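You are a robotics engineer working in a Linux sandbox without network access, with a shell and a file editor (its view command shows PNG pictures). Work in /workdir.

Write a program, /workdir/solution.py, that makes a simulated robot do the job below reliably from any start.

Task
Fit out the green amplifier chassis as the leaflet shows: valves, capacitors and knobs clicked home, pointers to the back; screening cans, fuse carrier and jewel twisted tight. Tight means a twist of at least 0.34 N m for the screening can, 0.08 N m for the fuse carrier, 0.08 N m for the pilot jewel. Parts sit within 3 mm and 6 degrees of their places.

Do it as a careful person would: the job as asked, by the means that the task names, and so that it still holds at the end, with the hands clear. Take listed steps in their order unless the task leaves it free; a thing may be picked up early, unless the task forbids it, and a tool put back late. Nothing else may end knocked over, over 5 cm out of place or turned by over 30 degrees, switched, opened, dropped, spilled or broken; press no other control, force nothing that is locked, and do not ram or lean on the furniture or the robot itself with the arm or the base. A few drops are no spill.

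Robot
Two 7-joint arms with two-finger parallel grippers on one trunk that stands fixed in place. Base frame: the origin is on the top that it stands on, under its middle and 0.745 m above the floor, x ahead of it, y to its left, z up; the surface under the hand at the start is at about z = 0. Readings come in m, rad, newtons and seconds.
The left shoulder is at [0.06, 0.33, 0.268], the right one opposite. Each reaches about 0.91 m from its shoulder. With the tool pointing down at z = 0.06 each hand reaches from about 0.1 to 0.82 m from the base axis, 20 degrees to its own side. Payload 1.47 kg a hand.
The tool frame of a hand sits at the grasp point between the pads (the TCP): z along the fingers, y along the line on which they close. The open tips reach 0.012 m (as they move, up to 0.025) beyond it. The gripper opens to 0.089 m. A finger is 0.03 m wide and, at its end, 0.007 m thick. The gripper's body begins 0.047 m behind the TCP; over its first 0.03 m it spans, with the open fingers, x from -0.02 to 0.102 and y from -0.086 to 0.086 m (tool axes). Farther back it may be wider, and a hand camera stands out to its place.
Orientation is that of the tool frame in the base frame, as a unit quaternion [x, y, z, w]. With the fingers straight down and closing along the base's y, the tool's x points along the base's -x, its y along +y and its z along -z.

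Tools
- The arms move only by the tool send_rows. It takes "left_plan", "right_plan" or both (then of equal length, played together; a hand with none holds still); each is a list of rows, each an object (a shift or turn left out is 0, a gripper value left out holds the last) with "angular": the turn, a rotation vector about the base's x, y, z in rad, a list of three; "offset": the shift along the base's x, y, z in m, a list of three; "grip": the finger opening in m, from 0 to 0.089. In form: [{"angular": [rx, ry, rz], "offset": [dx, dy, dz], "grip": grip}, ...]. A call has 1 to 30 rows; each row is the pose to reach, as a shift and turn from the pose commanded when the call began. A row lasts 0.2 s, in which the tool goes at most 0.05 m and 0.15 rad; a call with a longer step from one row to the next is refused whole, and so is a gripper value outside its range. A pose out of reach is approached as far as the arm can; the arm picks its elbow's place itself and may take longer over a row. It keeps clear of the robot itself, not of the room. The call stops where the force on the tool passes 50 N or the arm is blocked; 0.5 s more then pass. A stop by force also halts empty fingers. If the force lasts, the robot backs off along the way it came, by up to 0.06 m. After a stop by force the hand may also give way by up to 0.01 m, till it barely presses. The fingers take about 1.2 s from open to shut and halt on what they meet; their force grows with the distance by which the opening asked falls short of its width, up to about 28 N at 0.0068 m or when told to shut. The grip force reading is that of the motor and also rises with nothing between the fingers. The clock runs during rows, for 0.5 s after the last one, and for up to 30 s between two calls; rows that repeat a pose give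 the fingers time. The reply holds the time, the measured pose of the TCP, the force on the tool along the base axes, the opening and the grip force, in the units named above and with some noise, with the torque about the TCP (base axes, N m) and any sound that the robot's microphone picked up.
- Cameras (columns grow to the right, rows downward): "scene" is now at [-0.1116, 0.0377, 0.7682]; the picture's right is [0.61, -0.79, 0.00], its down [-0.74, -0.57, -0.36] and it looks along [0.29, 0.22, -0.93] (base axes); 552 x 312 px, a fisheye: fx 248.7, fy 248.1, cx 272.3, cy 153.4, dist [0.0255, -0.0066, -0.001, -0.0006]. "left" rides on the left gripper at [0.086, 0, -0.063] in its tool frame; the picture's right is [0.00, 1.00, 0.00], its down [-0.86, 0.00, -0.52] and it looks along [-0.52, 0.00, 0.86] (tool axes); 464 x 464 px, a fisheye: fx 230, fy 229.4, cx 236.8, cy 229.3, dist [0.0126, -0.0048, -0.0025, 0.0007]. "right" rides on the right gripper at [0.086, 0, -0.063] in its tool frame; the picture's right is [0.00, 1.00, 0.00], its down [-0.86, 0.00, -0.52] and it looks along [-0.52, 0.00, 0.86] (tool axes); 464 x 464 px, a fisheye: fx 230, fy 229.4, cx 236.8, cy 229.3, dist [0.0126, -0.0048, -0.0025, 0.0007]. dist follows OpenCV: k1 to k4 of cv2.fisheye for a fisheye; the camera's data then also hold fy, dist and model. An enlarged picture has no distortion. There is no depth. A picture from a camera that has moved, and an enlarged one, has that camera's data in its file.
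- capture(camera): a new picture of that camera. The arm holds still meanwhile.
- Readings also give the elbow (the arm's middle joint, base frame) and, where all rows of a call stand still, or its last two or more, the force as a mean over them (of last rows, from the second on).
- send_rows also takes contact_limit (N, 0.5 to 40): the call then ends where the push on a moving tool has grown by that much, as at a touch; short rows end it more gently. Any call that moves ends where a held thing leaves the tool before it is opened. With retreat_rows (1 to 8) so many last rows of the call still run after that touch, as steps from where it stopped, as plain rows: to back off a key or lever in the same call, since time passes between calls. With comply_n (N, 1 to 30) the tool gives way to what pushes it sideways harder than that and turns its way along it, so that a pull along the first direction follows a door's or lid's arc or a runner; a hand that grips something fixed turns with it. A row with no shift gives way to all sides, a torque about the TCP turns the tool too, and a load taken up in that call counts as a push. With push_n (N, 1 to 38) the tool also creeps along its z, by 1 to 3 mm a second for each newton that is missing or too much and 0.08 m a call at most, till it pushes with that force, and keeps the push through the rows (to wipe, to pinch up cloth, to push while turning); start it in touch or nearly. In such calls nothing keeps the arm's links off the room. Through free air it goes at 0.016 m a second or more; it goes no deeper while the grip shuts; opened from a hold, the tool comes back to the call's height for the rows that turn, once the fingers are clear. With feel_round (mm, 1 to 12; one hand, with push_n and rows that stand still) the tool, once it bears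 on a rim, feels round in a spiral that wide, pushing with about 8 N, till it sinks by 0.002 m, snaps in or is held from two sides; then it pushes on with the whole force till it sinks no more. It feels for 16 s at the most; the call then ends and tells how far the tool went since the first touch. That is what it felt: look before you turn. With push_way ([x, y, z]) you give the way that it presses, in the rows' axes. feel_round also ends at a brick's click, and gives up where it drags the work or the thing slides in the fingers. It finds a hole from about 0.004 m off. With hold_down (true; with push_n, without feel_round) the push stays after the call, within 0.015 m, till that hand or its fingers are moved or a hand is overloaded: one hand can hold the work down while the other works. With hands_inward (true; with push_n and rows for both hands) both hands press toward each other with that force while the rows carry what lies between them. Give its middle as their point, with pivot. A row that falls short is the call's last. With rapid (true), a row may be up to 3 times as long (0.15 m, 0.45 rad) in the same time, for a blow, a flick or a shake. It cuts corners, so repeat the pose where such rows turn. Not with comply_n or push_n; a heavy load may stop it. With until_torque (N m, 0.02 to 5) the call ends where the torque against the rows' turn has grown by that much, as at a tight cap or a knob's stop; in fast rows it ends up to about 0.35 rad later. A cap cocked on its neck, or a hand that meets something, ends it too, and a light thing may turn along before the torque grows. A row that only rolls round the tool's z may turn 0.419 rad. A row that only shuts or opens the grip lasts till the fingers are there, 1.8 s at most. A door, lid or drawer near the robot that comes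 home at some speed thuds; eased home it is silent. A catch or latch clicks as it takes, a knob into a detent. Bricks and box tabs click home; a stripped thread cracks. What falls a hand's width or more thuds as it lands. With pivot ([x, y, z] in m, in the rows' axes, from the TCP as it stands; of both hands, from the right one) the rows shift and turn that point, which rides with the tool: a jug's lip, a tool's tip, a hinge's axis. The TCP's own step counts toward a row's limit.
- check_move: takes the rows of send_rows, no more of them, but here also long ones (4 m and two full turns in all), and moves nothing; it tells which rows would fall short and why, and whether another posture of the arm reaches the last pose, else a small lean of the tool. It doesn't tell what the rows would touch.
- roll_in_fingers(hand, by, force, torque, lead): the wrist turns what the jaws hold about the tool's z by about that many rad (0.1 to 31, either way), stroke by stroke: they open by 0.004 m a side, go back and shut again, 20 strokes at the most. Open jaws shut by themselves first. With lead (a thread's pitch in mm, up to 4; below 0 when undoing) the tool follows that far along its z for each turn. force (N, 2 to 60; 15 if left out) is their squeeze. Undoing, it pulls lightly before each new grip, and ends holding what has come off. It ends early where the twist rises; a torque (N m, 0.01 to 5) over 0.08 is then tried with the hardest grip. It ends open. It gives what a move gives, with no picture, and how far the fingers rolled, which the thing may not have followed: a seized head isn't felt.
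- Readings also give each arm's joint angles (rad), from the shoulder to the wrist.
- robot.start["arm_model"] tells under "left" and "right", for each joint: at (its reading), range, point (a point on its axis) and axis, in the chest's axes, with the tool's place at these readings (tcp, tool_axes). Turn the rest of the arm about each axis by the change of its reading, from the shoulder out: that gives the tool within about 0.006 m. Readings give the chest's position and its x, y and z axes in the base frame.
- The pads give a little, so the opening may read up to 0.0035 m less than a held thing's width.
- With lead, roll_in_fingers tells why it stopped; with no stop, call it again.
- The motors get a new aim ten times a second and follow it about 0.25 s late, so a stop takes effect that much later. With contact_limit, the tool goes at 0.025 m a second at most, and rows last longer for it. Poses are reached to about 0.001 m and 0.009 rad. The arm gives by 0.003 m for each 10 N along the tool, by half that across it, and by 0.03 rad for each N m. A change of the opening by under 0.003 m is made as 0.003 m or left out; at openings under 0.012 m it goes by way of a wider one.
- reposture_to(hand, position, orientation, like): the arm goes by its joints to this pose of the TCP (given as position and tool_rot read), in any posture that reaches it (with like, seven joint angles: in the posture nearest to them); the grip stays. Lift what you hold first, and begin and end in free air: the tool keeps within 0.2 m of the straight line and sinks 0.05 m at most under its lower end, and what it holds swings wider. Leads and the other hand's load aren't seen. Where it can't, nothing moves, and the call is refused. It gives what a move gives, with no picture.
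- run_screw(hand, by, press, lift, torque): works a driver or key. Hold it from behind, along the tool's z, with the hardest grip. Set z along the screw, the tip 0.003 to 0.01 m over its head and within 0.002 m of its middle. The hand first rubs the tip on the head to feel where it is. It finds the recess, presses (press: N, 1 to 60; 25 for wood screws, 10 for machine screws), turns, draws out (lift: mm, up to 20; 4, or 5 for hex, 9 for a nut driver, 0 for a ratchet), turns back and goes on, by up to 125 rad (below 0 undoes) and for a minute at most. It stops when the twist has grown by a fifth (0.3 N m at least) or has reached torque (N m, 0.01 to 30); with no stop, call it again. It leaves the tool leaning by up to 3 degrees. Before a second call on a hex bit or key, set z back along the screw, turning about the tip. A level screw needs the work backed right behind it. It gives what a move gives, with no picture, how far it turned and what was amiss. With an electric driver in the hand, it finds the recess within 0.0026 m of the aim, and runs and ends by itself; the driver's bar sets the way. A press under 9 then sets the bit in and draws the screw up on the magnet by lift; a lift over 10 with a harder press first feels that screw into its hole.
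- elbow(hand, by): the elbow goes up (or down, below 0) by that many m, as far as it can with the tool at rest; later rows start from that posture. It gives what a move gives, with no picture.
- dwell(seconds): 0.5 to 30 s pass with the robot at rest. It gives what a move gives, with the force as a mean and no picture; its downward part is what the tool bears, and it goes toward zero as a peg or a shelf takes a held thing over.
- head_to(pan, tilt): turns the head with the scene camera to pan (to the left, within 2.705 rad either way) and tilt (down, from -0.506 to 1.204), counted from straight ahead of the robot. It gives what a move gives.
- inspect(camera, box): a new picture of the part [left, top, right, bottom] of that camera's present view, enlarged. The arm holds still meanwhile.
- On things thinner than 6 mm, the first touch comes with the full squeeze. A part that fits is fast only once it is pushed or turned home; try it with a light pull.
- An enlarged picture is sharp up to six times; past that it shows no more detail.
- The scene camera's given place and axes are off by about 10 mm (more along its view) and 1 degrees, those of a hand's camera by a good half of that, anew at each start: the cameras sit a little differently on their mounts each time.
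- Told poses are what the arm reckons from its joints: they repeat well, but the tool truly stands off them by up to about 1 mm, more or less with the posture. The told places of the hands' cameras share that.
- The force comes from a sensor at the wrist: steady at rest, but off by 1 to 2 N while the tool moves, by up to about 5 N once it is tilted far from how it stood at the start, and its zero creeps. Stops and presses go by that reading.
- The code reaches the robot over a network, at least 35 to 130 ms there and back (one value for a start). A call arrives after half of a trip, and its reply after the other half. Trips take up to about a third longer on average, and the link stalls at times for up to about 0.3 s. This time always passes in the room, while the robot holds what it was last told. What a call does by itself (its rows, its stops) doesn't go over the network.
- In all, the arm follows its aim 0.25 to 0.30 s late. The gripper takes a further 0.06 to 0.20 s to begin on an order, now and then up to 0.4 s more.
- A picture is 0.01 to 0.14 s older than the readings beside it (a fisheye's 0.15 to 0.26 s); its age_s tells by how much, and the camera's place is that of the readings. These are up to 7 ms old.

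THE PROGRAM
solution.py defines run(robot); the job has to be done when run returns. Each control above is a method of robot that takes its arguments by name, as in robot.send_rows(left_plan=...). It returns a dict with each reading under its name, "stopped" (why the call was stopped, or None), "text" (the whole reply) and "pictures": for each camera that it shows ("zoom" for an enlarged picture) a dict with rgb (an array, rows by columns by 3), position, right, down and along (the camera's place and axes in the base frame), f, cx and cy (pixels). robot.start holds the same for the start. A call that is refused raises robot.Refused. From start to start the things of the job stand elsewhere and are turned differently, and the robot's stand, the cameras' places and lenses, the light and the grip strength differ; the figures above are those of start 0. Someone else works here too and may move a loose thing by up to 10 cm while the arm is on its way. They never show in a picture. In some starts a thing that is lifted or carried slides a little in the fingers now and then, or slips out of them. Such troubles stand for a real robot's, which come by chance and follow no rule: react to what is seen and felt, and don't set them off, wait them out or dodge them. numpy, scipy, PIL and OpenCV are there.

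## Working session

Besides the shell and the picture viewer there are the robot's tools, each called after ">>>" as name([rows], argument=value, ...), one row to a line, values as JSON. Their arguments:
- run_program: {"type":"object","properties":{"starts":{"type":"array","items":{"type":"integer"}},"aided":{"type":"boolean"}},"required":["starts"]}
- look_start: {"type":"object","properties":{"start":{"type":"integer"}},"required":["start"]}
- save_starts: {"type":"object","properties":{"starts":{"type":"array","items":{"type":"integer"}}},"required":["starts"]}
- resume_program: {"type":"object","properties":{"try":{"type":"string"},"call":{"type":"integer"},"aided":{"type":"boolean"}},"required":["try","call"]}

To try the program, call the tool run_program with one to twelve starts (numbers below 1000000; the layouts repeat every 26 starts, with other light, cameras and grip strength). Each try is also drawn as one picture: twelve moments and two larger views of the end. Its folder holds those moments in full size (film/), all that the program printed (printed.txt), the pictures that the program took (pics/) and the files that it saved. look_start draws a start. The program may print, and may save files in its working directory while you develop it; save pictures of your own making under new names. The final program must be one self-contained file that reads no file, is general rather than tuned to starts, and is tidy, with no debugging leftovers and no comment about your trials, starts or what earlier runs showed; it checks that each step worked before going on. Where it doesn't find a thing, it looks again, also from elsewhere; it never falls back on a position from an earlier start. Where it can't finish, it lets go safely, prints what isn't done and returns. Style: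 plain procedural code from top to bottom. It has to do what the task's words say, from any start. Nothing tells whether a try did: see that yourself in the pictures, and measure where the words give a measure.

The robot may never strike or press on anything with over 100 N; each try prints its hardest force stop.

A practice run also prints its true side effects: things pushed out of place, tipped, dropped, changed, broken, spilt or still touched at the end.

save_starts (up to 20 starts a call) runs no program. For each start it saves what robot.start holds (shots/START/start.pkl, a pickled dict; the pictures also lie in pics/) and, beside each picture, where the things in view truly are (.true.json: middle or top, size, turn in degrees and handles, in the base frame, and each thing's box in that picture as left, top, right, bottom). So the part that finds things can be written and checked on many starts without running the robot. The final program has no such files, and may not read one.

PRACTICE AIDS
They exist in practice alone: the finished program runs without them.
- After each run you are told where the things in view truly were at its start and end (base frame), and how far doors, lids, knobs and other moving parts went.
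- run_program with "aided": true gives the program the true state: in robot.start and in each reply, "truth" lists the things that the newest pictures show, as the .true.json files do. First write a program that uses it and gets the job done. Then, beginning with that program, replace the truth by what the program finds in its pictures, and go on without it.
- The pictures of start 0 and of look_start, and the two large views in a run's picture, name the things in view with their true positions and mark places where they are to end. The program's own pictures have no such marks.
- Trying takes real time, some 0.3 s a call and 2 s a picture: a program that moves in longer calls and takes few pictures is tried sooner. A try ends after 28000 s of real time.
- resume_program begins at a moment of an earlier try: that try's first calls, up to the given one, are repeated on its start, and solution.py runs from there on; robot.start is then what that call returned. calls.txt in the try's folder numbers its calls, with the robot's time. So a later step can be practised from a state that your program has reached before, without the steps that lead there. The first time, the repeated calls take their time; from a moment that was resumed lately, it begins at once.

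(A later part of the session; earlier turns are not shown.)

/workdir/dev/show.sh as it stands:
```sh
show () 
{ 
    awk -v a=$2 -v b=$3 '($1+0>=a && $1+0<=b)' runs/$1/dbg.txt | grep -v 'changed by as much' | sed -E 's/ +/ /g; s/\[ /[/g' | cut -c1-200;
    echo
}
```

```bash
cd /workdir; ls runs | tail -15; wc -l dev/src/*.py solution.py; python3 dev/odd.py 030_start49 | grep -v '^tw' | grep -v 'stroke turned' | cut -c1-220 | head -60
```

```text
027_start44
028_start44
029_start40
030_start28
030_start29
030_start30
030_start31
030_start33
030_start45
030_start46
030_start47
030_start48
030_start49
030_start50
030_start51
    71 dev/src/a_base.py
   101 dev/src/b_arm.py
   120 dev/src/c_world.py
   217 dev/src/d_motion.py
   109 dev/src/e_camera.py
   161 dev/src/f_bench.py
    96 dev/src/g_parts.py
   283 dev/src/h_vision.py
   243 dev/src/i_plan.py
   177 dev/src/j_stock.py
   235 dev/src/k_work.py
    81 dev/src/l_twist.py
   132 dev/src/m_main.py
    63 dev/src/z_dev.py
  2089 solution.py
  4178 total
== 030_start49
165 x:knob [-271 25 37]
245 gripped 0.0 of 12.8 [-0.4, 0.0, -0.2] off [0.02 -0.33 0.16]
246 knob pick failed [-0.08 -0.23 0.16] [-0.2, -0.2, -0.3]
253 x:knob [214 2 23]
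611 can NO PLAN 1 0
611 can FAILED can
```

```bash
cd /workdir; cat dev/src/m_main.py dev/src/j_stock.py
```

```text
# ---------------------------------------------------------------- the job

ORDER = ('knob', 'jewel', 'fuse', 'capacitor', 'small valve', 'can', 'footed valve')


def move_aside(hand, part, found):
    dbg('  rest plan', part['kind'], in_bench(middle_of(part)).round(), 'cost %.1f' % found['cost'], '->', in_bench(middle_of(found['put']['goal'])).round(), found['put']['goal']['axes'][:, 2].round(1))
    part['moves'] = part.get('moves', 0) + 1
    if pick(hand, part, found):
        put_down(hand, found['put'])
        get_rid(hand, found)


def make_room(hand, parts):
    """Move a loose neighbour away from parts that the hand cannot get at. False if there is none to move."""
    others = [(np.linalg.norm(middle_of(other) - middle_of(part)), other) for part in parts for other in PARTS
              if other is not part and not other.get('fitted') and other['kind'] != 'small valve']
    for gap, other in sorted(others, key=lambda pair: pair[0]):
        found = gap < 0.13 and plan_rest(hand, other)
        if found:
            move_aside(hand, other, found)
            return True
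    return False


def clear_the_back(hand):
    """Fetch the tall parts from behind the chassis, before fitted ones stand in the way."""
    for part in [part for part in PARTS if part['kind'] in ORDER[3:]]:
        for _ in range(3):
            x, y, _ = in_bench(middle_of(part))
            found = y > 85 and abs(x) < 200 and any(part is other for other in PARTS) and plan_rest(hand, part)
            if found:
                move_aside(hand, part, found)
                take_stock(hand)


def candidates_for(hand, kind, place):
    """The loose parts that belong in this place. If none is known, the bench is searched again."""
    for side in (None, UP, unit(on_bench(0, -500, 1000) - on_bench(0, 0, 0))):
        take_stock(hand, () if side is None else survey(hand, side))
        parts = [part for part in loose(kind) if part['brown'] == (place == BROWN_SOCKET)]
        if parts:
            break
    return parts


def choose(hand, parts, place):
    """The part to take next and the plan for it: into the place if that is easy enough, or else to a
    better spot on the bench."""
    plans = [(part, plan_fit(hand, part, place)) for part in parts if part['sure'] or part.get('moves', 0) > 1]
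    plans = [(found['cost'] - 1.5 * part.get('moves', 0), part, dict(found, fits=True)) for part, found in plans if found]
    if min([cost for cost, _, _ in plans], default=np.inf) > 2.2:
        others = [(part, plan_rest(hand, part)) for part in parts]
        plans += [(1.5 + 0.5 * found['cost'] + part.get('moves', 0), part, found) for part, found in others if found]
    return min(plans, key=lambda option: option[0], default=(0, None, None))[1:]


def fit(hand, kind, place):
    """Bring a part of this kind into this place, and twist it tight if it is made for that."""
    BARRED.clear()
    for _ in range(20):
        if BENCH.pop('doubted', False):
            follow_chassis(hand)
        parts = candidates_for(hand, kind, place)
        part, found = choose(hand, parts, place)
        if not found:
            dbg('  NO PLAN', len(parts), len(BARRED))
            if not parts or not (BARRED or make_room(hand, parts)):
                return False
            BARRED.clear()
        elif not found.get('fits'):
            move_aside(hand, part, found)
        else:
            dbg('  fit plan', in_bench(middle_of(part)).round(), 'cost %.1f' % found['cost'], 'lean %.0f' % np.degrees(np.arccos(min(1, -found['held']['axes'][2, 2]))))
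            if pick(hand, part, found):
                if insert(hand, found['put']):
                    break
                dbg('  INSERT FAILED')
                bar(found['put'])
                BENCH['doubted'] = True
                get_rid(hand, found)
    else:
        return False
    let_go(hand, found['put']['back'], fitted=True, examined=True)
    part.update(at=on_bench(*place[:2], SEATED[kind] + TWISTED.get(kind, 0)), axes=found['put']['goal']['axes'])
    BARRED.clear()
    return kind not in TWISTED or (twist_can if kind == 'can' else screw_in)(hand, part)


def name_of(kind, place):
    if kind == 'footed valve':
        return 'the brown-footed valve' if place == BROWN_SOCKET else 'a black-footed valve'
    return {'jewel': 'the pilot jewel', 'fuse': 'the fuse carrier', 'can': 'a screening can'}.get(kind, 'a ' + kind)


def try_to_fit(hand, kind, place):
    """Fit a part. If the robot refuses a call, empty the hand and try once more."""
    for _ in range(2):
        try:
            return fit(hand, kind, place)
        except NOW['robot'].Refused as refusal:
            print('The robot refused a call:', refusal)
            get_rid(hand, {})
    return False


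def run(robot):
    NOW.update(robot.start, robot=robot)
    note_mounts(robot.start['pictures'])
    hand = 'left'
    if not find_chassis():
        print('Nothing is done: the chassis was not found.')
        return
    take_turn(hand)
    if not (calibrate(hand) or calibrate(hand)):
        print('Nothing is done: the sockets could not be measured.')
        return
    take_stock(hand, survey(hand, UP))
    if len(PARTS) < sum(map(len, PLACES.values())):
        dbg_stock()
        take_stock(hand, survey(hand, unit(on_bench(0, -500, 1000) - on_bench(0, 0, 0))))
    dbg_stock()
    clear_the_back(hand)
    undone = []
    for kind in ORDER:
        for place in PLACES[kind]:
            dbg_step(kind, place)
            if (kind == 'can' and ('small valve', place) in undone) or not try_to_fit(hand, kind, place):
                undone.append((kind, place))
                dbg('FAILED', kind)
    travel(hand, PARKED[hand])
    print('Not done: ' + ', '.join(name_of(*step) for step in undone) if undone else 'All parts are fitted.')
# ---------------------------------------------------------------- taking stock

LOOKOUTS = [(-400, -130), (-420, 140), (-150, -210), (-150, 160), (100, 160), (130, -190), (370, 130), (370, -130)]
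TILE = 125                                  # mm between the middles of the pictures of a search


def loose(kind):
    return [part for part in PARTS if part['kind'] == kind and not part.get('fitted')]


def forget(part):
    PARTS[:] = [other for other in PARTS if other is not part]


def spine_of(part):
    return part['at'] + np.linspace(0.2, 0.8, 5)[:, None] * height_of(part['kind']) * part['axes'][:, 2]


def collides(part, but=None):
    """Whether this pose runs through a fixed thing or through another part."""
    others = [other for other in PARTS if other is not but]
    solids = [solid for name, solid in BENCH['solids'].items() if name != 'leaflet']
    return (clearance(spine_of(part), 0, solids + [solid for other in others for solid in part_solids(other)]) < 0.001
            or any(clearance(spine_of(other), 0, part_solids(part)) < 0.001 for other in others))


def in_rack(kind, point, reach):
    poses = [{'kind': kind, 'at': on_bench(*hole), 'axes': np.eye(3)} for hole in RACK_HOLES.get(kind, ())]
    return [dict(pose, racked=True) for pose in poses if np.linalg.norm((pose['at'] - point)[:2]) < reach]


def scan(hand, lookout, tiles, side):
    """Pictures of the tiles round a lookout (bench mm), each with its middle; and a wide picture."""
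    if not look_at(hand, on_bench(*lookout, 130), 0.245, side):
        return [], None
    pictures = [(zoom(hand, point, 0.125), point) for point in [on_bench(*tile, 15) for tile in tiles]]
    return [pair for pair in pictures if pair[0]], photograph(hand)


def sightings(picture, point):
    """All that may be a missing part in this picture."""
    view, found = study(picture, point, 0.135, 0.0005), []
    for kind in SHAPES:
        if sum(part['kind'] == kind for part in PARTS) < len(PLACES[kind]):
            poses = [pose for pose in search(view, kind, point, 0.092, 0.002, rest_turns(kind, 24), 4)
                     if pose['score'] > 200]
            found += [rate([view], refine([view], pose, (0.01, 0.01, 0.002, 0.1, 0.1, 0.3))) for pose in poses]
            found += [rate([view], pose) for pose in in_rack(kind, point, 0.092)]
    return [pose for pose in found if pose['colour'] > 0.4 and pose['sharp'] > 0.4 and pose['score'] > 400
            and corners_of(pose)[:, 2].min() < floor_under(middle_of(pose)) + 0.02]


def survey(hand, side):
    """Search the whole bench. The pictures from the back also place the leaflet."""
    tiles = grid(np.zeros(2), np.eye(2), (4 * TILE, 2 * TILE), TILE).reshape(-1, 2)
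    nearest = np.linalg.norm(tiles[:, None] - LOOKOUTS, axis=-1).argmin(1)
    pictures, wides = [], []
    for k, lookout in enumerate(LOOKOUTS):
        more, wide = scan(hand, lookout, tiles[nearest == k], side)
        pictures += more
        if wide and abs(lookout[0]) < 200 and lookout[1] > 0:
            wides.append(wide)
    if wides and 'leaflet foot' not in BENCH['solids']:
        find_leaflet(wides)
    dbg_pictures(pictures, wides)
    return [pose for picture, point in pictures for pose in sightings(picture, point)]


def search_round(hand, point, side):
    """Search the neighbourhood of a point."""
    middle = in_bench(point)[:2]
    tiles = middle + TILE / 2 * np.array([(1, 1), (1, -1), (-1, -1), (-1, 1)])
    return [pose for picture, point in scan(hand, middle, tiles, side)[0] for pose in sightings(picture, point)]


def close_view(hand, part):
    half = 0.065 if height_of(part['kind']) > 0.05 else 0.045
    picture = zoom(hand, middle_of(part), half)
    dbg_keep(picture, 'close', part=dict(part))
    return picture and study(picture, middle_of(part), half, half / 210)


def settled(part):
    """The pose made exact, where it is next to a plain way of resting."""
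    kind, middle, axes = part['kind'], middle_of(part), part['axes']
    floors = {floor_under(corner) for corner in corners_of(part)[::3]}
    if abs(axes[2, 2]) > 0.994:
        axis = np.sign(axes[2, 2]) * UP
    elif abs(axes[2, 2]) < 0.06 and kind != 'knob':
        axis = unit(axes[:, 2] * (1, 1, 0)) - 0.022 * UP * (kind == 'footed valve')
    else:
        return part
    pose = placed(kind, middle, frame(axis, axes[:, 0]))
    drop = max(floors) - corners_of(pose)[:, 2].min()
    return dict(part, at=pose['at'] + drop * UP, axes=pose['axes']) if abs(drop) < 0.0025 else part


def best_fit(views, part):
    """The pose near that of the part that suits the views best."""
    kind, middle = part['kind'], middle_of(part)
    poses = [leaning for pose in search(views[0], kind, middle, 0.016, 0.001, rest_turns(kind, 72), 6)
             for leaning in leanings(views[0], pose)]
    fits = [rate(views, settled(refine(views, pose, (0.01, 0.01, 0.004, 0.2, 0.2, 0.3))))
            for pose in poses + [placed(kind, middle, part['axes'])]]
    fits += [rate(views, refine(views, pose, (3e-4, 3e-4, 1e-4, 1e-3, 1e-3, 1e-3))) for pose in in_rack(kind, middle, 0.03)]
    return max(fits, key=lambda fit: fit['score'] * (1.2 if fit.get('racked') else 1))


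def right_way_up(views, part):
    """The part with its ends the right way round, and whether the views leave no doubt of that.
    A can has a small hole in its top and a wide one below, a capacitor a light disc on top."""
    kind, middle, axis, vote = part['kind'], middle_of(part), part['axes'][:, 2], 0
    if kind not in ('can', 'capacitor'):
        return dict(part, sure=True)
    other_way = dict(part, **placed(kind, middle, part['axes'] @ about_y(np.pi)))
    for view in views:
        facing = unit(view['eye'] - middle) @ axis
        if abs(facing) > 0.48 and kind == 'can':
            end = middle + np.sign(facing) * axis * height_of(kind) / 2
            vote += np.sign(facing) * (ring_in(view, end, axis, 0.0058) - ring_in(view, end, axis, 0.0121) + 0.08) / 0.17
        elif abs(facing) > 0.48:
            vote += (rate([view], part)['score'] - rate([view], other_way)['score']) / 350
    return dict(part if vote >= 0 else other_way, sure=abs(vote) > 1, vote=abs(vote))


def has_brown_foot(views, part):
    reds = [view['looks'][paint(view, part, len(view['rgb']))[0] == 1, 1] for view in views]
    return part['kind'] == 'footed valve' and np.mean(np.concatenate(reds) > 0.42) > 0.35


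def merit(fit):
    """Above 0 for a fit that can be trusted. Plain glass is mimicked by so much that it has to fit better."""
    return min(fit['colour'], 1.2) + 4 * fit['sharp'] - (4.3 if fit['kind'] == 'small valve' and not fit.get('racked') else 3.7)


def examine(hand, part):
    """Look at a part from close by and from several sides, and note its pose. False if it is not there."""
    views, fit, side = [], part, UP
    for look in range(4):
        if look_at(hand, middle_of(fit), 0.19, side, [part], [view['eye'] for view in views]):
            view = close_view(hand, fit)
            if view:
                views.append(view)
                fit = right_way_up(views, best_fit(views, fit))
                dbg_fit('examine %d' % look, fit, views)
                if len(views) >= 2 and (merit(fit) < -0.9 or merit(fit) > 0.3 and fit['sure']):
                    break
        homeward = unit((on_bench(100, -60, 0) - middle_of(fit)) * (1, 1, 0))
        axis = fit['axes'][:, 2] * (1, 1, 0)
        along = unit(axis) * np.sign(axis @ homeward) if abs(fit['axes'][2, 2]) < 0.7 else homeward
        side = unit(UP + 1.1 * about_z((0, np.pi, 1.2, 0)[look]) @ along)
    if not views or merit(fit) < 0 or collides(fit, part):
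        return False
    part.update(at=fit['at'], axes=fit['axes'], sure=fit['sure'], brown=has_brown_foot(views, fit), examined=True, real=True)
    return True


def take_stock(hand, candidates=()):
    """Fill the gaps in the set of parts from the candidates, and examine each part whose pose is in doubt."""
    while True:
        for pose in sorted(candidates, key=lambda pose: -pose['score'] * (3 if pose.get('racked') else 1)):
            if sum(part['kind'] == pose['kind'] for part in PARTS) < len(PLACES[pose['kind']]) and not collides(pose):
                PARTS.append({key: pose[key] for key in ('kind', 'at', 'axes')})
        doubtful = [part for part in PARTS if not part.get('examined')]
        if not doubtful:
            return
        part = min(doubtful, key=lambda part: np.linalg.norm(part['at'] - pose_of(hand)[0]))
        kind, middle = part['kind'], middle_of(part)
        candidates = [pose for pose in candidates
                      if pose['kind'] != kind or np.linalg.norm(middle_of(pose) - middle) > 0.015]
        if not examine(hand, part):
            dbg('  not there:', kind, in_bench(middle).round())
            forget(part)
            if part.get('real'):
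                candidates += search_round(hand, middle, UP)
```

```bash
cd /workdir; cat dev/src/i_plan.py; . dev/show.sh; show 030_start49 0 130 | cut -c1-200 | tail -50
```

```text
# ---------------------------------------------------------------- planning

ZONES = {                                   # mm: the stretch of a part's axis that the pads may hold
    'knob': (7, 21), 'jewel': (0, 14), 'fuse': (18, 31), 'capacitor': (2, 69), 'small valve': (10, 48),
    'can': (0, 69), 'footed valve': (42, 78),
}
SEATED = {                                  # bench mm: the height of a fitted part's underside
    'knob': 65, 'jewel': 65, 'fuse': 64, 'capacitor': 63, 'small valve': 70, 'can': 64, 'footed valve': 64,
}
HEADINGS = np.arange(16) * np.pi / 8
LET_GO = 0.009                              # how much wider than a part the fingers open to release it


def wary_balls(gap):
    """The gripper with a margin: a slight one at the fingers and a wider one behind them."""
    balls = hand_balls(gap)
    balls[:, 3] += np.where(balls[:, 2] > -0.025, 0.0012, 0.005)
    return balls


def in_tool(part, position, axes):
    return {'kind': part['kind'], 'at': (part['at'] - position) @ axes, 'axes': axes.T @ part['axes']}


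def in_base(held, position, axes):
    return {'kind': held['kind'], 'at': position + axes @ held['at'], 'axes': axes @ held['axes']}


def tool_for(held, part):
    """The tool pose that puts the held part into this pose."""
    axes = part['axes'] @ held['axes'].T
    return part['at'] - axes @ held['at'], axes


def holds_of(part, rough):
    """The stretches by which the pads can hold the part. Each has a frame, its ends along that frame's z,
    whether the part is wider below it, the spins about z at which the fingers may close, and a cost."""
    kind, at, axes = part['kind'], part['at'], part['axes']
    if abs(axes[2, 2]) > 0.8:
        spins = np.arange(0, 24, 6 if kind == 'knob' else 1) * np.pi / 12
    else:
        rolls = np.arange(-4, 5) * 0.15 if rough > 1 else np.arange(-2, 3) * 0.2
        spins = np.arctan2(axes[2, 1], axes[2, 0]) + np.r_[rolls, rolls + np.pi]
    holds = [(at, axes, *ZONES[kind], kind == 'footed valve' or (kind == 'knob' and axes[2, 2] > 0.8), spins, 0)]
    if rough and kind == 'footed valve':
        holds.append((at, axes, 14, 40, False, spins, 0.2))
    elif rough > 1 and abs(axes[2, 2]) < 0.5 and kind != 'small valve':
        holds.append((middle_of(part), frame(axes[:, 2], UP)[:, [1, 2, 0]], -3, 3, False, (0, np.pi), 0))
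    return holds


def pad_places(low, high, ledge, lean, least):
    """Where the fingertips may lie, across and along a stretch, for a tool that is this far off a straight
    grip from its top; and what each place costs."""
    along, beyond = (a.reshape(-1, 1) for a in np.meshgrid(np.arange(low - 12, high + 12, 2),
                                                           (-9, -7, -5, -3, -1.5, 0, 1.5, 3, 6, 9)))
    line, sin, cos = np.arange(-20, 110), np.sin(lean), np.cos(lean)
    across = beyond * np.sign(round(sin, 3))
    depth = np.minimum(15 - np.abs(across * cos - (line - along) * sin),
                       19 - np.abs(across * sin + (line - along) * cos - 19))
    grasp = (depth / 3).clip(0, 1) * ((line >= low) & (line <= high))
    length = grasp.sum(1) + 1e-6
    cost = 8 / length + 0.008 * np.abs(grasp @ line / length - (low + 2 * high) / 3) + 0.01 * np.abs(beyond[:, 0] - 6 * abs(sin))
    good = (length >= least) & ~(ledge & ((depth > 0) & (line < low)).any(1))
    return across[good, 0] * MM, along[good, 0] * MM, cost[good]


def grips_of(part, leans, rough, skew=0):
    """The ways to take a part that leave the gripper room, one for each direction of the tool, with the
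    places that the tool may take. With a skew the closing fingers turn the part by that angle."""
    aligned, grips = placed(part['kind'], middle_of(part), about_z(skew) @ part['axes']), []
    for at, own, low, high, ledge, spins, more in holds_of(aligned, rough):
        corners = (corners_of(aligned) - at) @ own
        corners = corners[(corners[:, 2] >= low * MM) | (not ledge)]
        for lean in leans:
            across, along, costs = pad_places(low, high, ledge, lean, 2.5 if rough > 1 else 6)
            for spin in spins:
                spun, reach = own @ about_z(spin), corners @ about_z(spin)[:, 1]
                axes, width = spun @ about_y(np.pi - lean), np.ptp(reach)
                if axes[2, 2] < -0.4 and len(costs):
                    tips = np.c_[across, np.full(len(along), reach.min() + width / 2), along]
                    grips.append({'part': aligned, 'axes': axes, 'width': width, 'skew': abs(skew), 'costs': costs,
                                  'positions': at + tips @ spun.T - fingertip(width) * axes[:, 2],
                                  'cost': more + 2 * max(0, axes[2, 2] + 0.72) + 1.2 * abs(axes[2, 1]) + 2 * abs(skew)})
    return grips


def clear_places(grip, part, solids):
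    """The places of a grip at which the fingers have room, open and shut: cost, position and opening."""
    shut, options = room_for(grip['positions'], grip['axes'], wary_balls(grip['width']), solids), {}
    free = np.flatnonzero(shut > 0)
    for wider, more in ((0.006, 0.6), (0.016, 0)) if len(free) else ():
        gap = min(0.089, grip['width'] + wider + 0.04 * grip['skew'])
        room = room_for(grip['positions'][free], grip['axes'], wary_balls(gap), solids + part_solids(part))
        for k, least in zip(free, np.minimum(shut[free], room)):
            if least > 0:
                options[k] = (grip['costs'][k] + more - 80 * min(least, 0.003), grip['positions'][k], gap)
    return sorted(options.values(), key=lambda option: option[0])


def way_in(hand, position, axes, balls, solids, backs, carried=np.zeros((0, 4))):
    """The posture from which the tool can slide to a pose, the step back to there, and the cost; or None."""
    if any(apart((position, axes), pose) < 0.018 for pose in BARRED):
        return None
    joints, cost = best_posture(hand, position, axes, balls[:3], solids, 0.008, joints_of(hand))
    for back in backs if joints is not None else ():
        start = follow(hand, joints, position + back, axes)
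        if (start is not None and arm_room(hand, start[None], np.vstack([balls, carried]), solids)[0] > 0.006
                and room_for(position + np.linspace(0, 1, 12)[:, None] * back, axes, balls, solids).min() > 0):
            return {'position': position, 'axes': axes, 'joints': start, 'back': back, 'cost': 0.3 * cost}
    return None


def way_to_put(hand, held, width, goals, solids):
    """The best way to bring the held part down into one of the goal poses, or None."""
    if not goals:
        return None
    positions, axes = (np.array(values) for values in zip(*[tool_for(held, goal) for goal in goals]))
    balls = np.vstack([wary_balls(width), wary_balls(min(0.089, width + LET_GO))])
    room = room_for(positions, axes, balls, solids)
    costs, ways = vec(*[goal['cost'] for goal in goals]) - 80 * room.clip(None, 0.01), []
    for k in [k for k in np.argsort(costs) if room[k] > 0][:60]:
        if len(ways) >= 4 and costs[k] > min(way['cost'] for way in ways):
            break
        way = way_in(hand, positions[k], axes[k], balls, solids, np.outer((0.03, 0.05, 0.08, 0.11), UP), part_balls(held))
        if way:
            ways.append(dict(way, goal=goals[k], cost=way['cost'] + costs[k]))
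    return min(ways, key=lambda way: way['cost'], default=None)


def seats(held, place):
    """The poses that the held part may have in its place. A knob must be held by the flats of its bar."""
    kind, yaws = held['kind'], np.arange(24) * np.pi / 12
    if kind == 'knob':
        yaws = [BENCH['yaw'] + np.pi / 2] if abs(held['axes'][1, 1]) > 0.99 else []
    return [{'kind': kind, 'at': on_bench(*place[:2], SEATED[kind]), 'axes': about_z(yaw), 'cost': 0} for yaw in yaws]


def ease_of_taking(hand, spot, solids):
    """For each heading of a part's top, the cost of a grip from that side when the part lies at the spot."""
    return [best_posture(hand, spot + 0.05 * UP, axes, hand_balls(0.04), solids, 0.008)[1]
            for axes in about_z(HEADINGS) @ about_y(np.pi + 0.75)]


def free_spots(hand, part):
    """A few roomy, level spots within easy reach where the part can be put down, each with its costs."""
    spots = grid(on_bench(0, -70, 0), BENCH['axes'], (0.46, 0.2), 0.02).reshape(-1, 3)
    spots[:, 2] = [floor_under(spot) for spot in spots]
    x, y, _ = in_bench(spots).T
    x0, x1, y0, y1 = BOXES['board'][:4]
    to_edge = np.abs(np.max([x0 - x, x - x1, y0 - y, y - y1], 0)) * MM
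    solids = obstacles(hand, [part, 'board'])
    room = np.min([distance(spots + 0.012 * UP, solid) for solid in solids], 0)
    away = np.linalg.norm(spots - part['at'], axis=1)
    cost = (4 * np.abs(np.linalg.norm((spots - SHOULDER[hand])[:, :2], axis=1) - 0.42) - 15 * room.clip(None, 0.11)
            + 0.7 * away + 0.5 * part.get('moves', 0) * (away < 0.1) + 0.2 * RANDOM.random(len(spots)))
    cost[(room < 0.05) | (to_edge < (0.03 if height_of(part['kind']) < 0.04 else 0.05))] = np.inf
    found = []
    while len(found) < 5 and np.isfinite(cost.min()):
        found.append((spots[cost.argmin()], cost.min()))
        cost[np.linalg.norm(spots - found[-1][0], axis=1) < 0.11] = np.inf
    return [(spot, cost - found[0][1], ease_of_taking(hand, spot, solids)) for spot, cost in found]


def rests(held, width, spots, may_lie=True):
    """Poses in which the held part may be let go so that it is easier to fit: standing, if it can stand,
    or lying so that it can be taken from its top."""
    kind, goals, balls = held['kind'], [], np.vstack([wary_balls(width), wary_balls(min(0.089, width + LET_GO))])
    lean, pitches = np.arctan2(-held['axes'][0, 2], -held['axes'][2, 2]), {}
    if abs(held['axes'][1, 2]) < 0.7 and kind in ('knob', 'jewel', 'capacitor', 'can'):
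        tilts = (0, 0.15, 0.3, 0.45, 0.56) if kind == 'knob' else (0,)
        pitches = {np.sign(lean) * tilt - lean: 2.5 * tilt ** 2 for tilt in tilts}
    if may_lie:
        pitches.update({np.sign(lean) * np.pi / 2 - lean: 2} if abs(held['axes'][1, 2]) < 0.7 else {0: 2, 0.4: 2, -0.4: 2})
    for pitch, cost in pitches.items():
        tool = about_y(np.pi + pitch)
        level = in_base(held, np.zeros(3), tool)
        lowest = corners_of(level)[:, 2].min()
        drop = max(0, lowest - (balls[:, :3] @ tool[2] - balls[:, 3]).min() + 0.0002)
        if tool[2, 2] > -0.45 or drop > (0.007 if kind == 'knob' or cost else 0):
            continue
        for axes in about_z(HEADINGS) @ level['axes']:
            heading = np.cos(HEADINGS - np.arctan2(axes[1, 2], axes[0, 2])).argmax()
            for spot, more, ease in spots:
                later = 0.4 * min(ease[heading], 5) if axes[2, 2] < 0.7 else 0
                goals.append(dict(placed(kind, spot + (middle_of(level)[2] - lowest + drop) * UP, axes),
                                  cost=cost + more + later + 150 * drop + 2 * max(0, tool[2, 2] + 0.72)))
    return goals


def plan(hand, part, grips, goals_for):
    """The best of the grips from which the part can be brought into one of its goal poses, or None."""
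    solids, puts, plans = obstacles(hand, [part]), {}, []
    telling = [0, 2] if part['kind'] == 'knob' else [2]
    for grip in sorted(grips, key=lambda grip: grip['cost'] + grip['costs'].min()):
        axes, middling = grip['axes'], grip['positions'][grip['costs'].argmin()]
        if len(plans) >= 8:
            break
        if not len(postures(hand, middling + 0.02 * unit(SHOULDER[hand] - middling), axes)):
            continue
        along, misses = -0.07 * axes[:, 2], 0
        backs = [0.07 * unit(UP + unit(along)), along, 0.07 * UP, along * (1, 1, 0.4), 0.045 * UP, along * (0.7, 0.7, 0.3)]
        for cost, position, gap in clear_places(grip, part, solids):
            held = in_tool(grip['part'], position, axes)
            key = (*np.round(middle_of(held) / 0.003), *np.round(held['axes'][:, telling] * 20).ravel())
            if key in puts and puts[key] is None:
                continue
            pick = way_in(hand, position, axes, wary_balls(gap), solids + part_solids(part), backs)
            if pick:
                puts[key] = way_to_put(hand, held, grip['width'], goals_for(held, grip['width']), solids)
                if puts[key]:
                    plans.append(dict(pick, held=held, width=grip['width'], gap=gap, put=puts[key],
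                                      cost=grip['cost'] + cost + pick['cost'] + puts[key]['cost']))
                    break
            misses += not pick
            if misses >= 4:
                break
    return min(plans, key=lambda found: found['cost'], default=None)


def plan_fit(hand, part, place):
    """A grip from which the part can go straight into its place, the straighter the better."""
    most = 22.5 if part['kind'] == 'knob' else 60
    grips = grips_of(part, np.radians(np.arange(-most, most + 1, 7.5)), 0)
    for grip in grips:
        grip['cost'] += 0.8 * np.arccos(min(1, -grip['axes'][:, 2] @ part['axes'][:, 2]))
    return plan(hand, part, grips, lambda held, width: seats(held, place))


def plan_rest(hand, part):
    """A grip from which the part can be put down better. A short part is stood up if that can be done,
    and awkward grips are tried last."""
    spots, near, all_round = free_spots(hand, part), np.arange(-67.5, 68, 7.5), np.arange(-172.5, 181, 7.5)
    stages = [(all_round, 1, [0], False), (all_round, 2, [0], False)][:1 + part.get('moves', 0)]
    stages *= part['kind'] in ('knob', 'jewel')
    stages += [(near, 1, [0], True), (all_round, 1, [0], True), (all_round, 2, [0], True),
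               (all_round[1::2], 2, (0.3, -0.3, 0.55, -0.55), True)]
    for leans, rough, skews, may_lie in stages:
        grips = [grip for skew in skews for grip in grips_of(part, np.radians(leans), rough, skew)]
        found = plan(hand, part, grips, lambda held, width: rests(held, width, spots, may_lie))
        if found:
            return found
    return None
 101 68.2 survey 45 tiles; leaflet True
 105 105.4 examine 0 fuse [282. -197. 12.] sc 2778 col 2.98 sh 0.98 err [-0.3 -0.8 -0.5] tilt 90/90
 108 109.2 examine 1 fuse [282. -197. 12.] sc 5724 col 2.93 sh 0.98 err [-0.4 -0.6 -0.5] tilt 90/90
 111 113.3 examine 0 knob [214. 2. 23.] sc 3206 col 2.99 sh 1.00 err [0.4 -0.3 -0.5] tilt 0/0
 114 117.8 examine 1 knob [214. 2. 23.] sc 5868 col 2.46 sh 0.97 err [0.4 -0.3 -0.5] tilt 0/0
 117 122.9 examine 0 jewel [318. 37. 29.] sc 2749 col 2.77 sh 1.00 
 120 128.0 examine 1 jewel [318. 37. 24.] sc 4237 col 1.81 sh 0.91 
 123 134.9 examine 0 knob [379. -24. 23.] sc 3209 col 3.00 sh 0.99 err [-0. 0.2 -0.5] tilt 0/0
 126 143.1 examine 1 knob [379. -24. 23.] sc 5709 col 2.09 sh 0.96 err [0. 0.1 -0.5] tilt 0/0
 129 146.8 examine 0 knob [315. 98. 23.] sc 3187 col 3.00 sh 0.99 err [0.2 -0.4 -0.5] tilt 0/0
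```

```bash
cd /workdir; python3 dev/odd.py 030_start29 | grep -v '^tw' | grep -v 'stroke turned' | cut -c1-200 | head -80; cat dev/show.sh; cat dev/load.py
```

```text
== 030_start29
156 x:knob [-271 23 38]
225 STOCK {'knob': 4, 'jewel': 1, 'fuse': 1, 'capacitor': 2, 'small valve': 3, 'can': 3, 'footed valve': 3} unsure ['capacitor'] cpu 122
340 x:jewel [380 22 24]
634 x:can [287 108 27] x:can [197 283 15] x:can [173 216 15]
770 gripped 31.6 of 29.2 [-0.2, 0.2, -0.1] off [-0.29 0.9 0.3 ]
814 can INSERT FAILED
833 can CHASSIS 4 12 (array([0.02, -0.26, 0.09]), np.float64(0.017617341180709765))
881 can INSERT FAILED
900 can CHASSIS 4 12 (array([0.04, 0.06, 0.06]), np.float64(-0.007280567048024463))
931 can INSERT FAILED
952 can CHASSIS 4 12 (array([-0.07, -0.18, 0.12]), np.float64(0.009615818664454127))
997 can INSERT FAILED
1016 can CHASSIS 4 12 (array([0.05, 0.11, 0.06]), np.float64(0.006523428991764853))
1062 can INSERT FAILED
1081 can CHASSIS 4 12 (array([0.01, -0.04, 0.07]), np.float64(0.00920934243036952))
1109 can INSERT FAILED
1128 can CHASSIS 4 12 (array([0.14, -0.4 , 0.11]), np.float64(0.004972148970795157))
1158 can INSERT FAILED
1179 can CHASSIS 4 12 (array([0.03, 0.05, 0.07]), np.float64(-0.008413687122875484))
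1228 can INSERT FAILED
1247 can CHASSIS 4 12 (array([0.17, -0.13, 0.02]), np.float64(0.054874772190059935))
1296 can INSERT FAILED
1315 can CHASSIS 4 12 (array([0.02, 0.13, 0.09]), np.float64(-0.04264347138515277))
1334 gripped 31.6 of 29.1 [-1.0, 0.7, -0.5] off [0.36 0.5 -0.46]
1350 can INSERT FAILED
1369 can CHASSIS 4 12 (array([0.08, -0.05, 0.05]), np.float64(-0.012607308083252215))
1418 can INSERT FAILED
1438 can CHASSIS 4 12 (array([0.04, 0.1 , 0.08]), np.float64(-0.0008962809119659698))
1457 gripped 31.6 of 29.2 [-1.0, 0.1, -0.6] off [-0.15 -0.28 0.11]
1487 can INSERT FAILED
1506 can CHASSIS 4 12 (array([-0.03, 0.05, 0.07]), np.float64(-0.03188627238599717))
1537 can INSERT FAILED
1556 can CHASSIS 4 12 (array([-0.08, -0.4 , 0.05]), np.float64(0.01364784475143492))
1594 can INSERT FAILED
1613 can CHASSIS 4 12 (array([0.02, -0.42, 0 ]), np.float64(0.022158594564280393))
1661 can INSERT FAILED
1680 can CHASSIS 4 12 (array([0.04, 0.01, 0.05]), np.float64(0.0729372357731896))
1699 gripped 31.6 of 29.1 [-0.8, 1.0, 0.3] off [-0.11 -0.13 0.33]
1711 can INSERT FAILED
1732 can CHASSIS 4 12 (array([0.1 , -0.08, 0 ]), np.float64(0.03102074406278481))
1751 gripped 31.6 of 29.1 [-0.9, 0.8, 0.2] off [0.43 0.27 -0.66]
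1763 can INSERT FAILED
1771 can FAILED can
1784 foot CHASSIS 4 12 (array([0.14, -0.1 , -0.01]), np.float64(0.026019058820543506))
1829 x:footed valve [-189 -180 23]
1973 foot survey 43 tiles; leaflet True
1973 foot NO PLAN 0 0
1973 foot FAILED footed valve
show () 
{ 
    awk -v a=$2 -v b=$3 '($1+0>=a && $1+0<=b)' runs/$1/dbg.txt | grep -v 'changed by as much' | sed -E 's/ +/ /g; s/\[ /[/g' | cut -c1-200;
    echo
}
import glob,pickle,json,sys,time
exec(''.join(open(f).read() for f in sorted(glob.glob('/workdir/dev/src/[a-y]_*.py'))))
np.set_printoptions(precision=3,suppress=True,linewidth=170)
def std_bench(s): set_bench(vec(0.4555,0.2494,0)+(0.0355*vec(1,1,0) if s%26==2 else 0),np.radians(-135))
def load(run):
    L=pickle.load(open(f'/workdir/runs/{run}'+'/log.pkl','rb'))
    for v in L:
        if 'png' in v: v['rgb']=cv2.imdecode(v['png'],1)
    for v in L:
        for p in v.get('parts',[])+[v.get('part') or {},v.get('held') or {}]:
            if p.get('kind') in('black valve','brown valve'): p['kind']='footed valve'
    if run.startswith('021'):
        for v in L:
            o,y=v['bench']; v['eye']=v['eye']+(o[2]-0.0011)*v['left'][0][1][:,2]; v['bench']=(o*(1,1,0),y)
    return L
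def montage(ims,cols,out='/workdir/dev/v.png',scale=1):
    ims=[cv2.resize(np.ascontiguousarray(i),None,fx=scale,fy=scale,interpolation=cv2.INTER_AREA) if scale!=1 else i for i in ims]
    h=max(i.shape[0] for i in ims); w=max(i.shape[1] for i in ims); M=np.zeros((-(-len(ims)//cols)*h,cols*w,3),np.uint8)
    for k,i in enumerate(ims): r,c=divmod(k,cols); M[r*h:r*h+i.shape[0],c*w:c*w+i.shape[1]]=i if i.ndim==3 else i[...,None]
    cv2.imwrite(out,M[:,:,::-1])
def draw_solid(im,v,solid,col=(255,255,0)):
    m,ax,h=solid
    if len(h)==3:
        import itertools
        for a in range(3):
            for s in itertools.product((1,-1),repeat=2):
                P=np.zeros((12,3)); P[:,a]=np.linspace(-1,1,12); P[:,[i for i in range(3) if i!=a]]=s; P=m+(P*h)@ax.T
                if ((P-v['eye'])@v['axes'][:,2]>0.02).all(): cv2.polylines(im,[(project(v,P)*16).astype(np.int32)],False,col,1,cv2.LINE_AA,4)
    else:
        t=np.linspace(0,6.3,40)
        for s in (1,-1):
            P=m+np.c_[h[0]*np.cos(t),h[0]*np.sin(t),s*h[1]+0*t]@ax.T
            if ((P-v['eye'])@v['axes'][:,2]>0.02).all(): cv2.polylines(im,[(project(v,P)*16).astype(np.int32)],False,col,1,cv2.LINE_AA,4)
def ray(v,uv):
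    x=(uv[0]-v['cx'])/v['f']; y=(uv[1]-v['cy'])/v.get('fy',v['f']) if v.get('model') else (uv[1]-v['cy'])/v['f']
    if v.get('model'):
        td=np.hypot(x,y); t=td
        for _ in range(8): t=td/np.polyval([*v['dist'][::-1],1],t*t)
        return v['axes']@vec(np.sin(t)*x/td,np.sin(t)*y/td,np.cos(t))
    return v['axes']@unit(vec(x,y,1))
def tri(*obs):
    M=np.zeros((3,3)); b=np.zeros(3)
    for v,uv in obs: d=ray(v,uv); Q=np.eye(3)-np.outer(d,d); M+=Q; b+=Q@v['eye']
    P=np.linalg.solve(M,b); return in_bench(P).round(1),round(1000*max(np.linalg.norm(np.cross(P-v['eye'],ray(v,uv))) for v,uv in obs),1)
def onz(v,uv,z):
    d=ray(v,uv); return in_bench(v['eye']+d*(z*MM+BENCH['origin'][2]-v['eye'][2])/d[2]).round(1)
def plane(v,P0,ex,ey,xr,yr,res,tick=20):
    xs=np.arange(xr[0],xr[1],res); ys=np.arange(yr[1],yr[0],-res); X,Y=np.meshgrid(xs,ys)
    P=BENCH['origin']+((vec(*P0)+X[...,None]*vec(*ex)+Y[...,None]*vec(*ey))*MM)@BENCH['axes'].T
    im=sample(v['rgb'],project(v,P)).copy()
    for x in np.arange(np.ceil(xr[0]/tick)*tick,xr[1],tick):
        c=int((x-xr[0])/res); cv2.putText(im,'%d'%x,(c+2,12),0,0.36,(255,255,0))
        for y in np.arange(np.ceil(yr[0]/tick)*tick,yr[1],tick):
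            r=int((yr[1]-y)/res); cv2.circle(im,(c,r),1,(255,255,0),-1)
            if x<xr[0]+tick: cv2.putText(im,'%d'%y,(2,r-2),0,0.36,(255,255,0))
    return im
KIND={'pointer knob':'knob','pilot jewel':'jewel','fuse carrier':'fuse','tall can capacitor':'capacitor','small glass valve':'small valve','screening can':'can','black-footed valve':'footed valve','brown-footed valve':'footed valve'}
def enter(v):
    """restore NOW and BENCH for a logged picture"""
    set_bench(*v['bench'])
    for h in HANDS:
        (p,R),q,g=v[h]; NOW[h+'_position']=p; NOW[h+'_tool_rot']=Rotation.from_matrix(R).as_quat(); NOW[h+'_joint angles']=q; NOW[h+'_finger_gap']=g
        if 'mounts' in v: MOUNTS[h]=dict(v['mounts'][h],rgb=np.zeros((464,464,3),np.uint8))
    if 'gripper' not in v: v['gripper']=gripper_solids(v.get('hand','left'))
    return v
def overlay(view,parts,cols=((255,255,0),(0,255,255),(255,0,255)),txt=None):
    im=view['rgb'].copy()
    for p,c in zip(parts,list(cols)+[(255,255,0)]*30):
        o=outline(view,p)
        if o is None: continue
        for u in project(view,o[0]): cv2.circle(im,tuple(np.int32(u*16).tolist()),10,c,-1,cv2.LINE_AA,4)
    if txt:
        for k,t in enumerate(txt.split('\n')): cv2.putText(im,t,(3,16+17*k),0,0.55,(255,255,255),1,cv2.LINE_AA)
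    return im
def dbg(*a,**k): pass
dbg_yaw=dbg_keep=dbg_fit=dbg_pictures=dbg_stock=dbg_step=dbg
def restore(v):
    enter(v); BENCH['solids']=dict(v['solids']); PARTS[:]=[dict(p) for p in v['parts']]; HELD.clear()
    if v.get('held'): HELD['left']=v['held']
    return v
def at_call(run,n):
    L=load(run); return restore([v for v in L if v['n']<=n and v['tag']=='close'][-1])
def rooms(hand,Q,balls,thr=0.035):
    S=obstacles(hand); names=list(BENCH['solids'])+['o1','o2','o3']+[p['kind'] for p in PARTS for _ in part_solids(p)]; out={}
    for n,s in zip(names,S):
        r=arm_room(hand,Q,balls,[s]); r0=arm_room(hand,Q,balls,[rod(vec(5,5,5),vec(5,5,6),0.1)])
        if r.min()<min(thr,r0.min()-1e-6): out[n]=(round(r.min()*1000),int(r.argmin()))
    out['self/table']=(round(r0.min()*1000),int(r0.argmin())); return out
```

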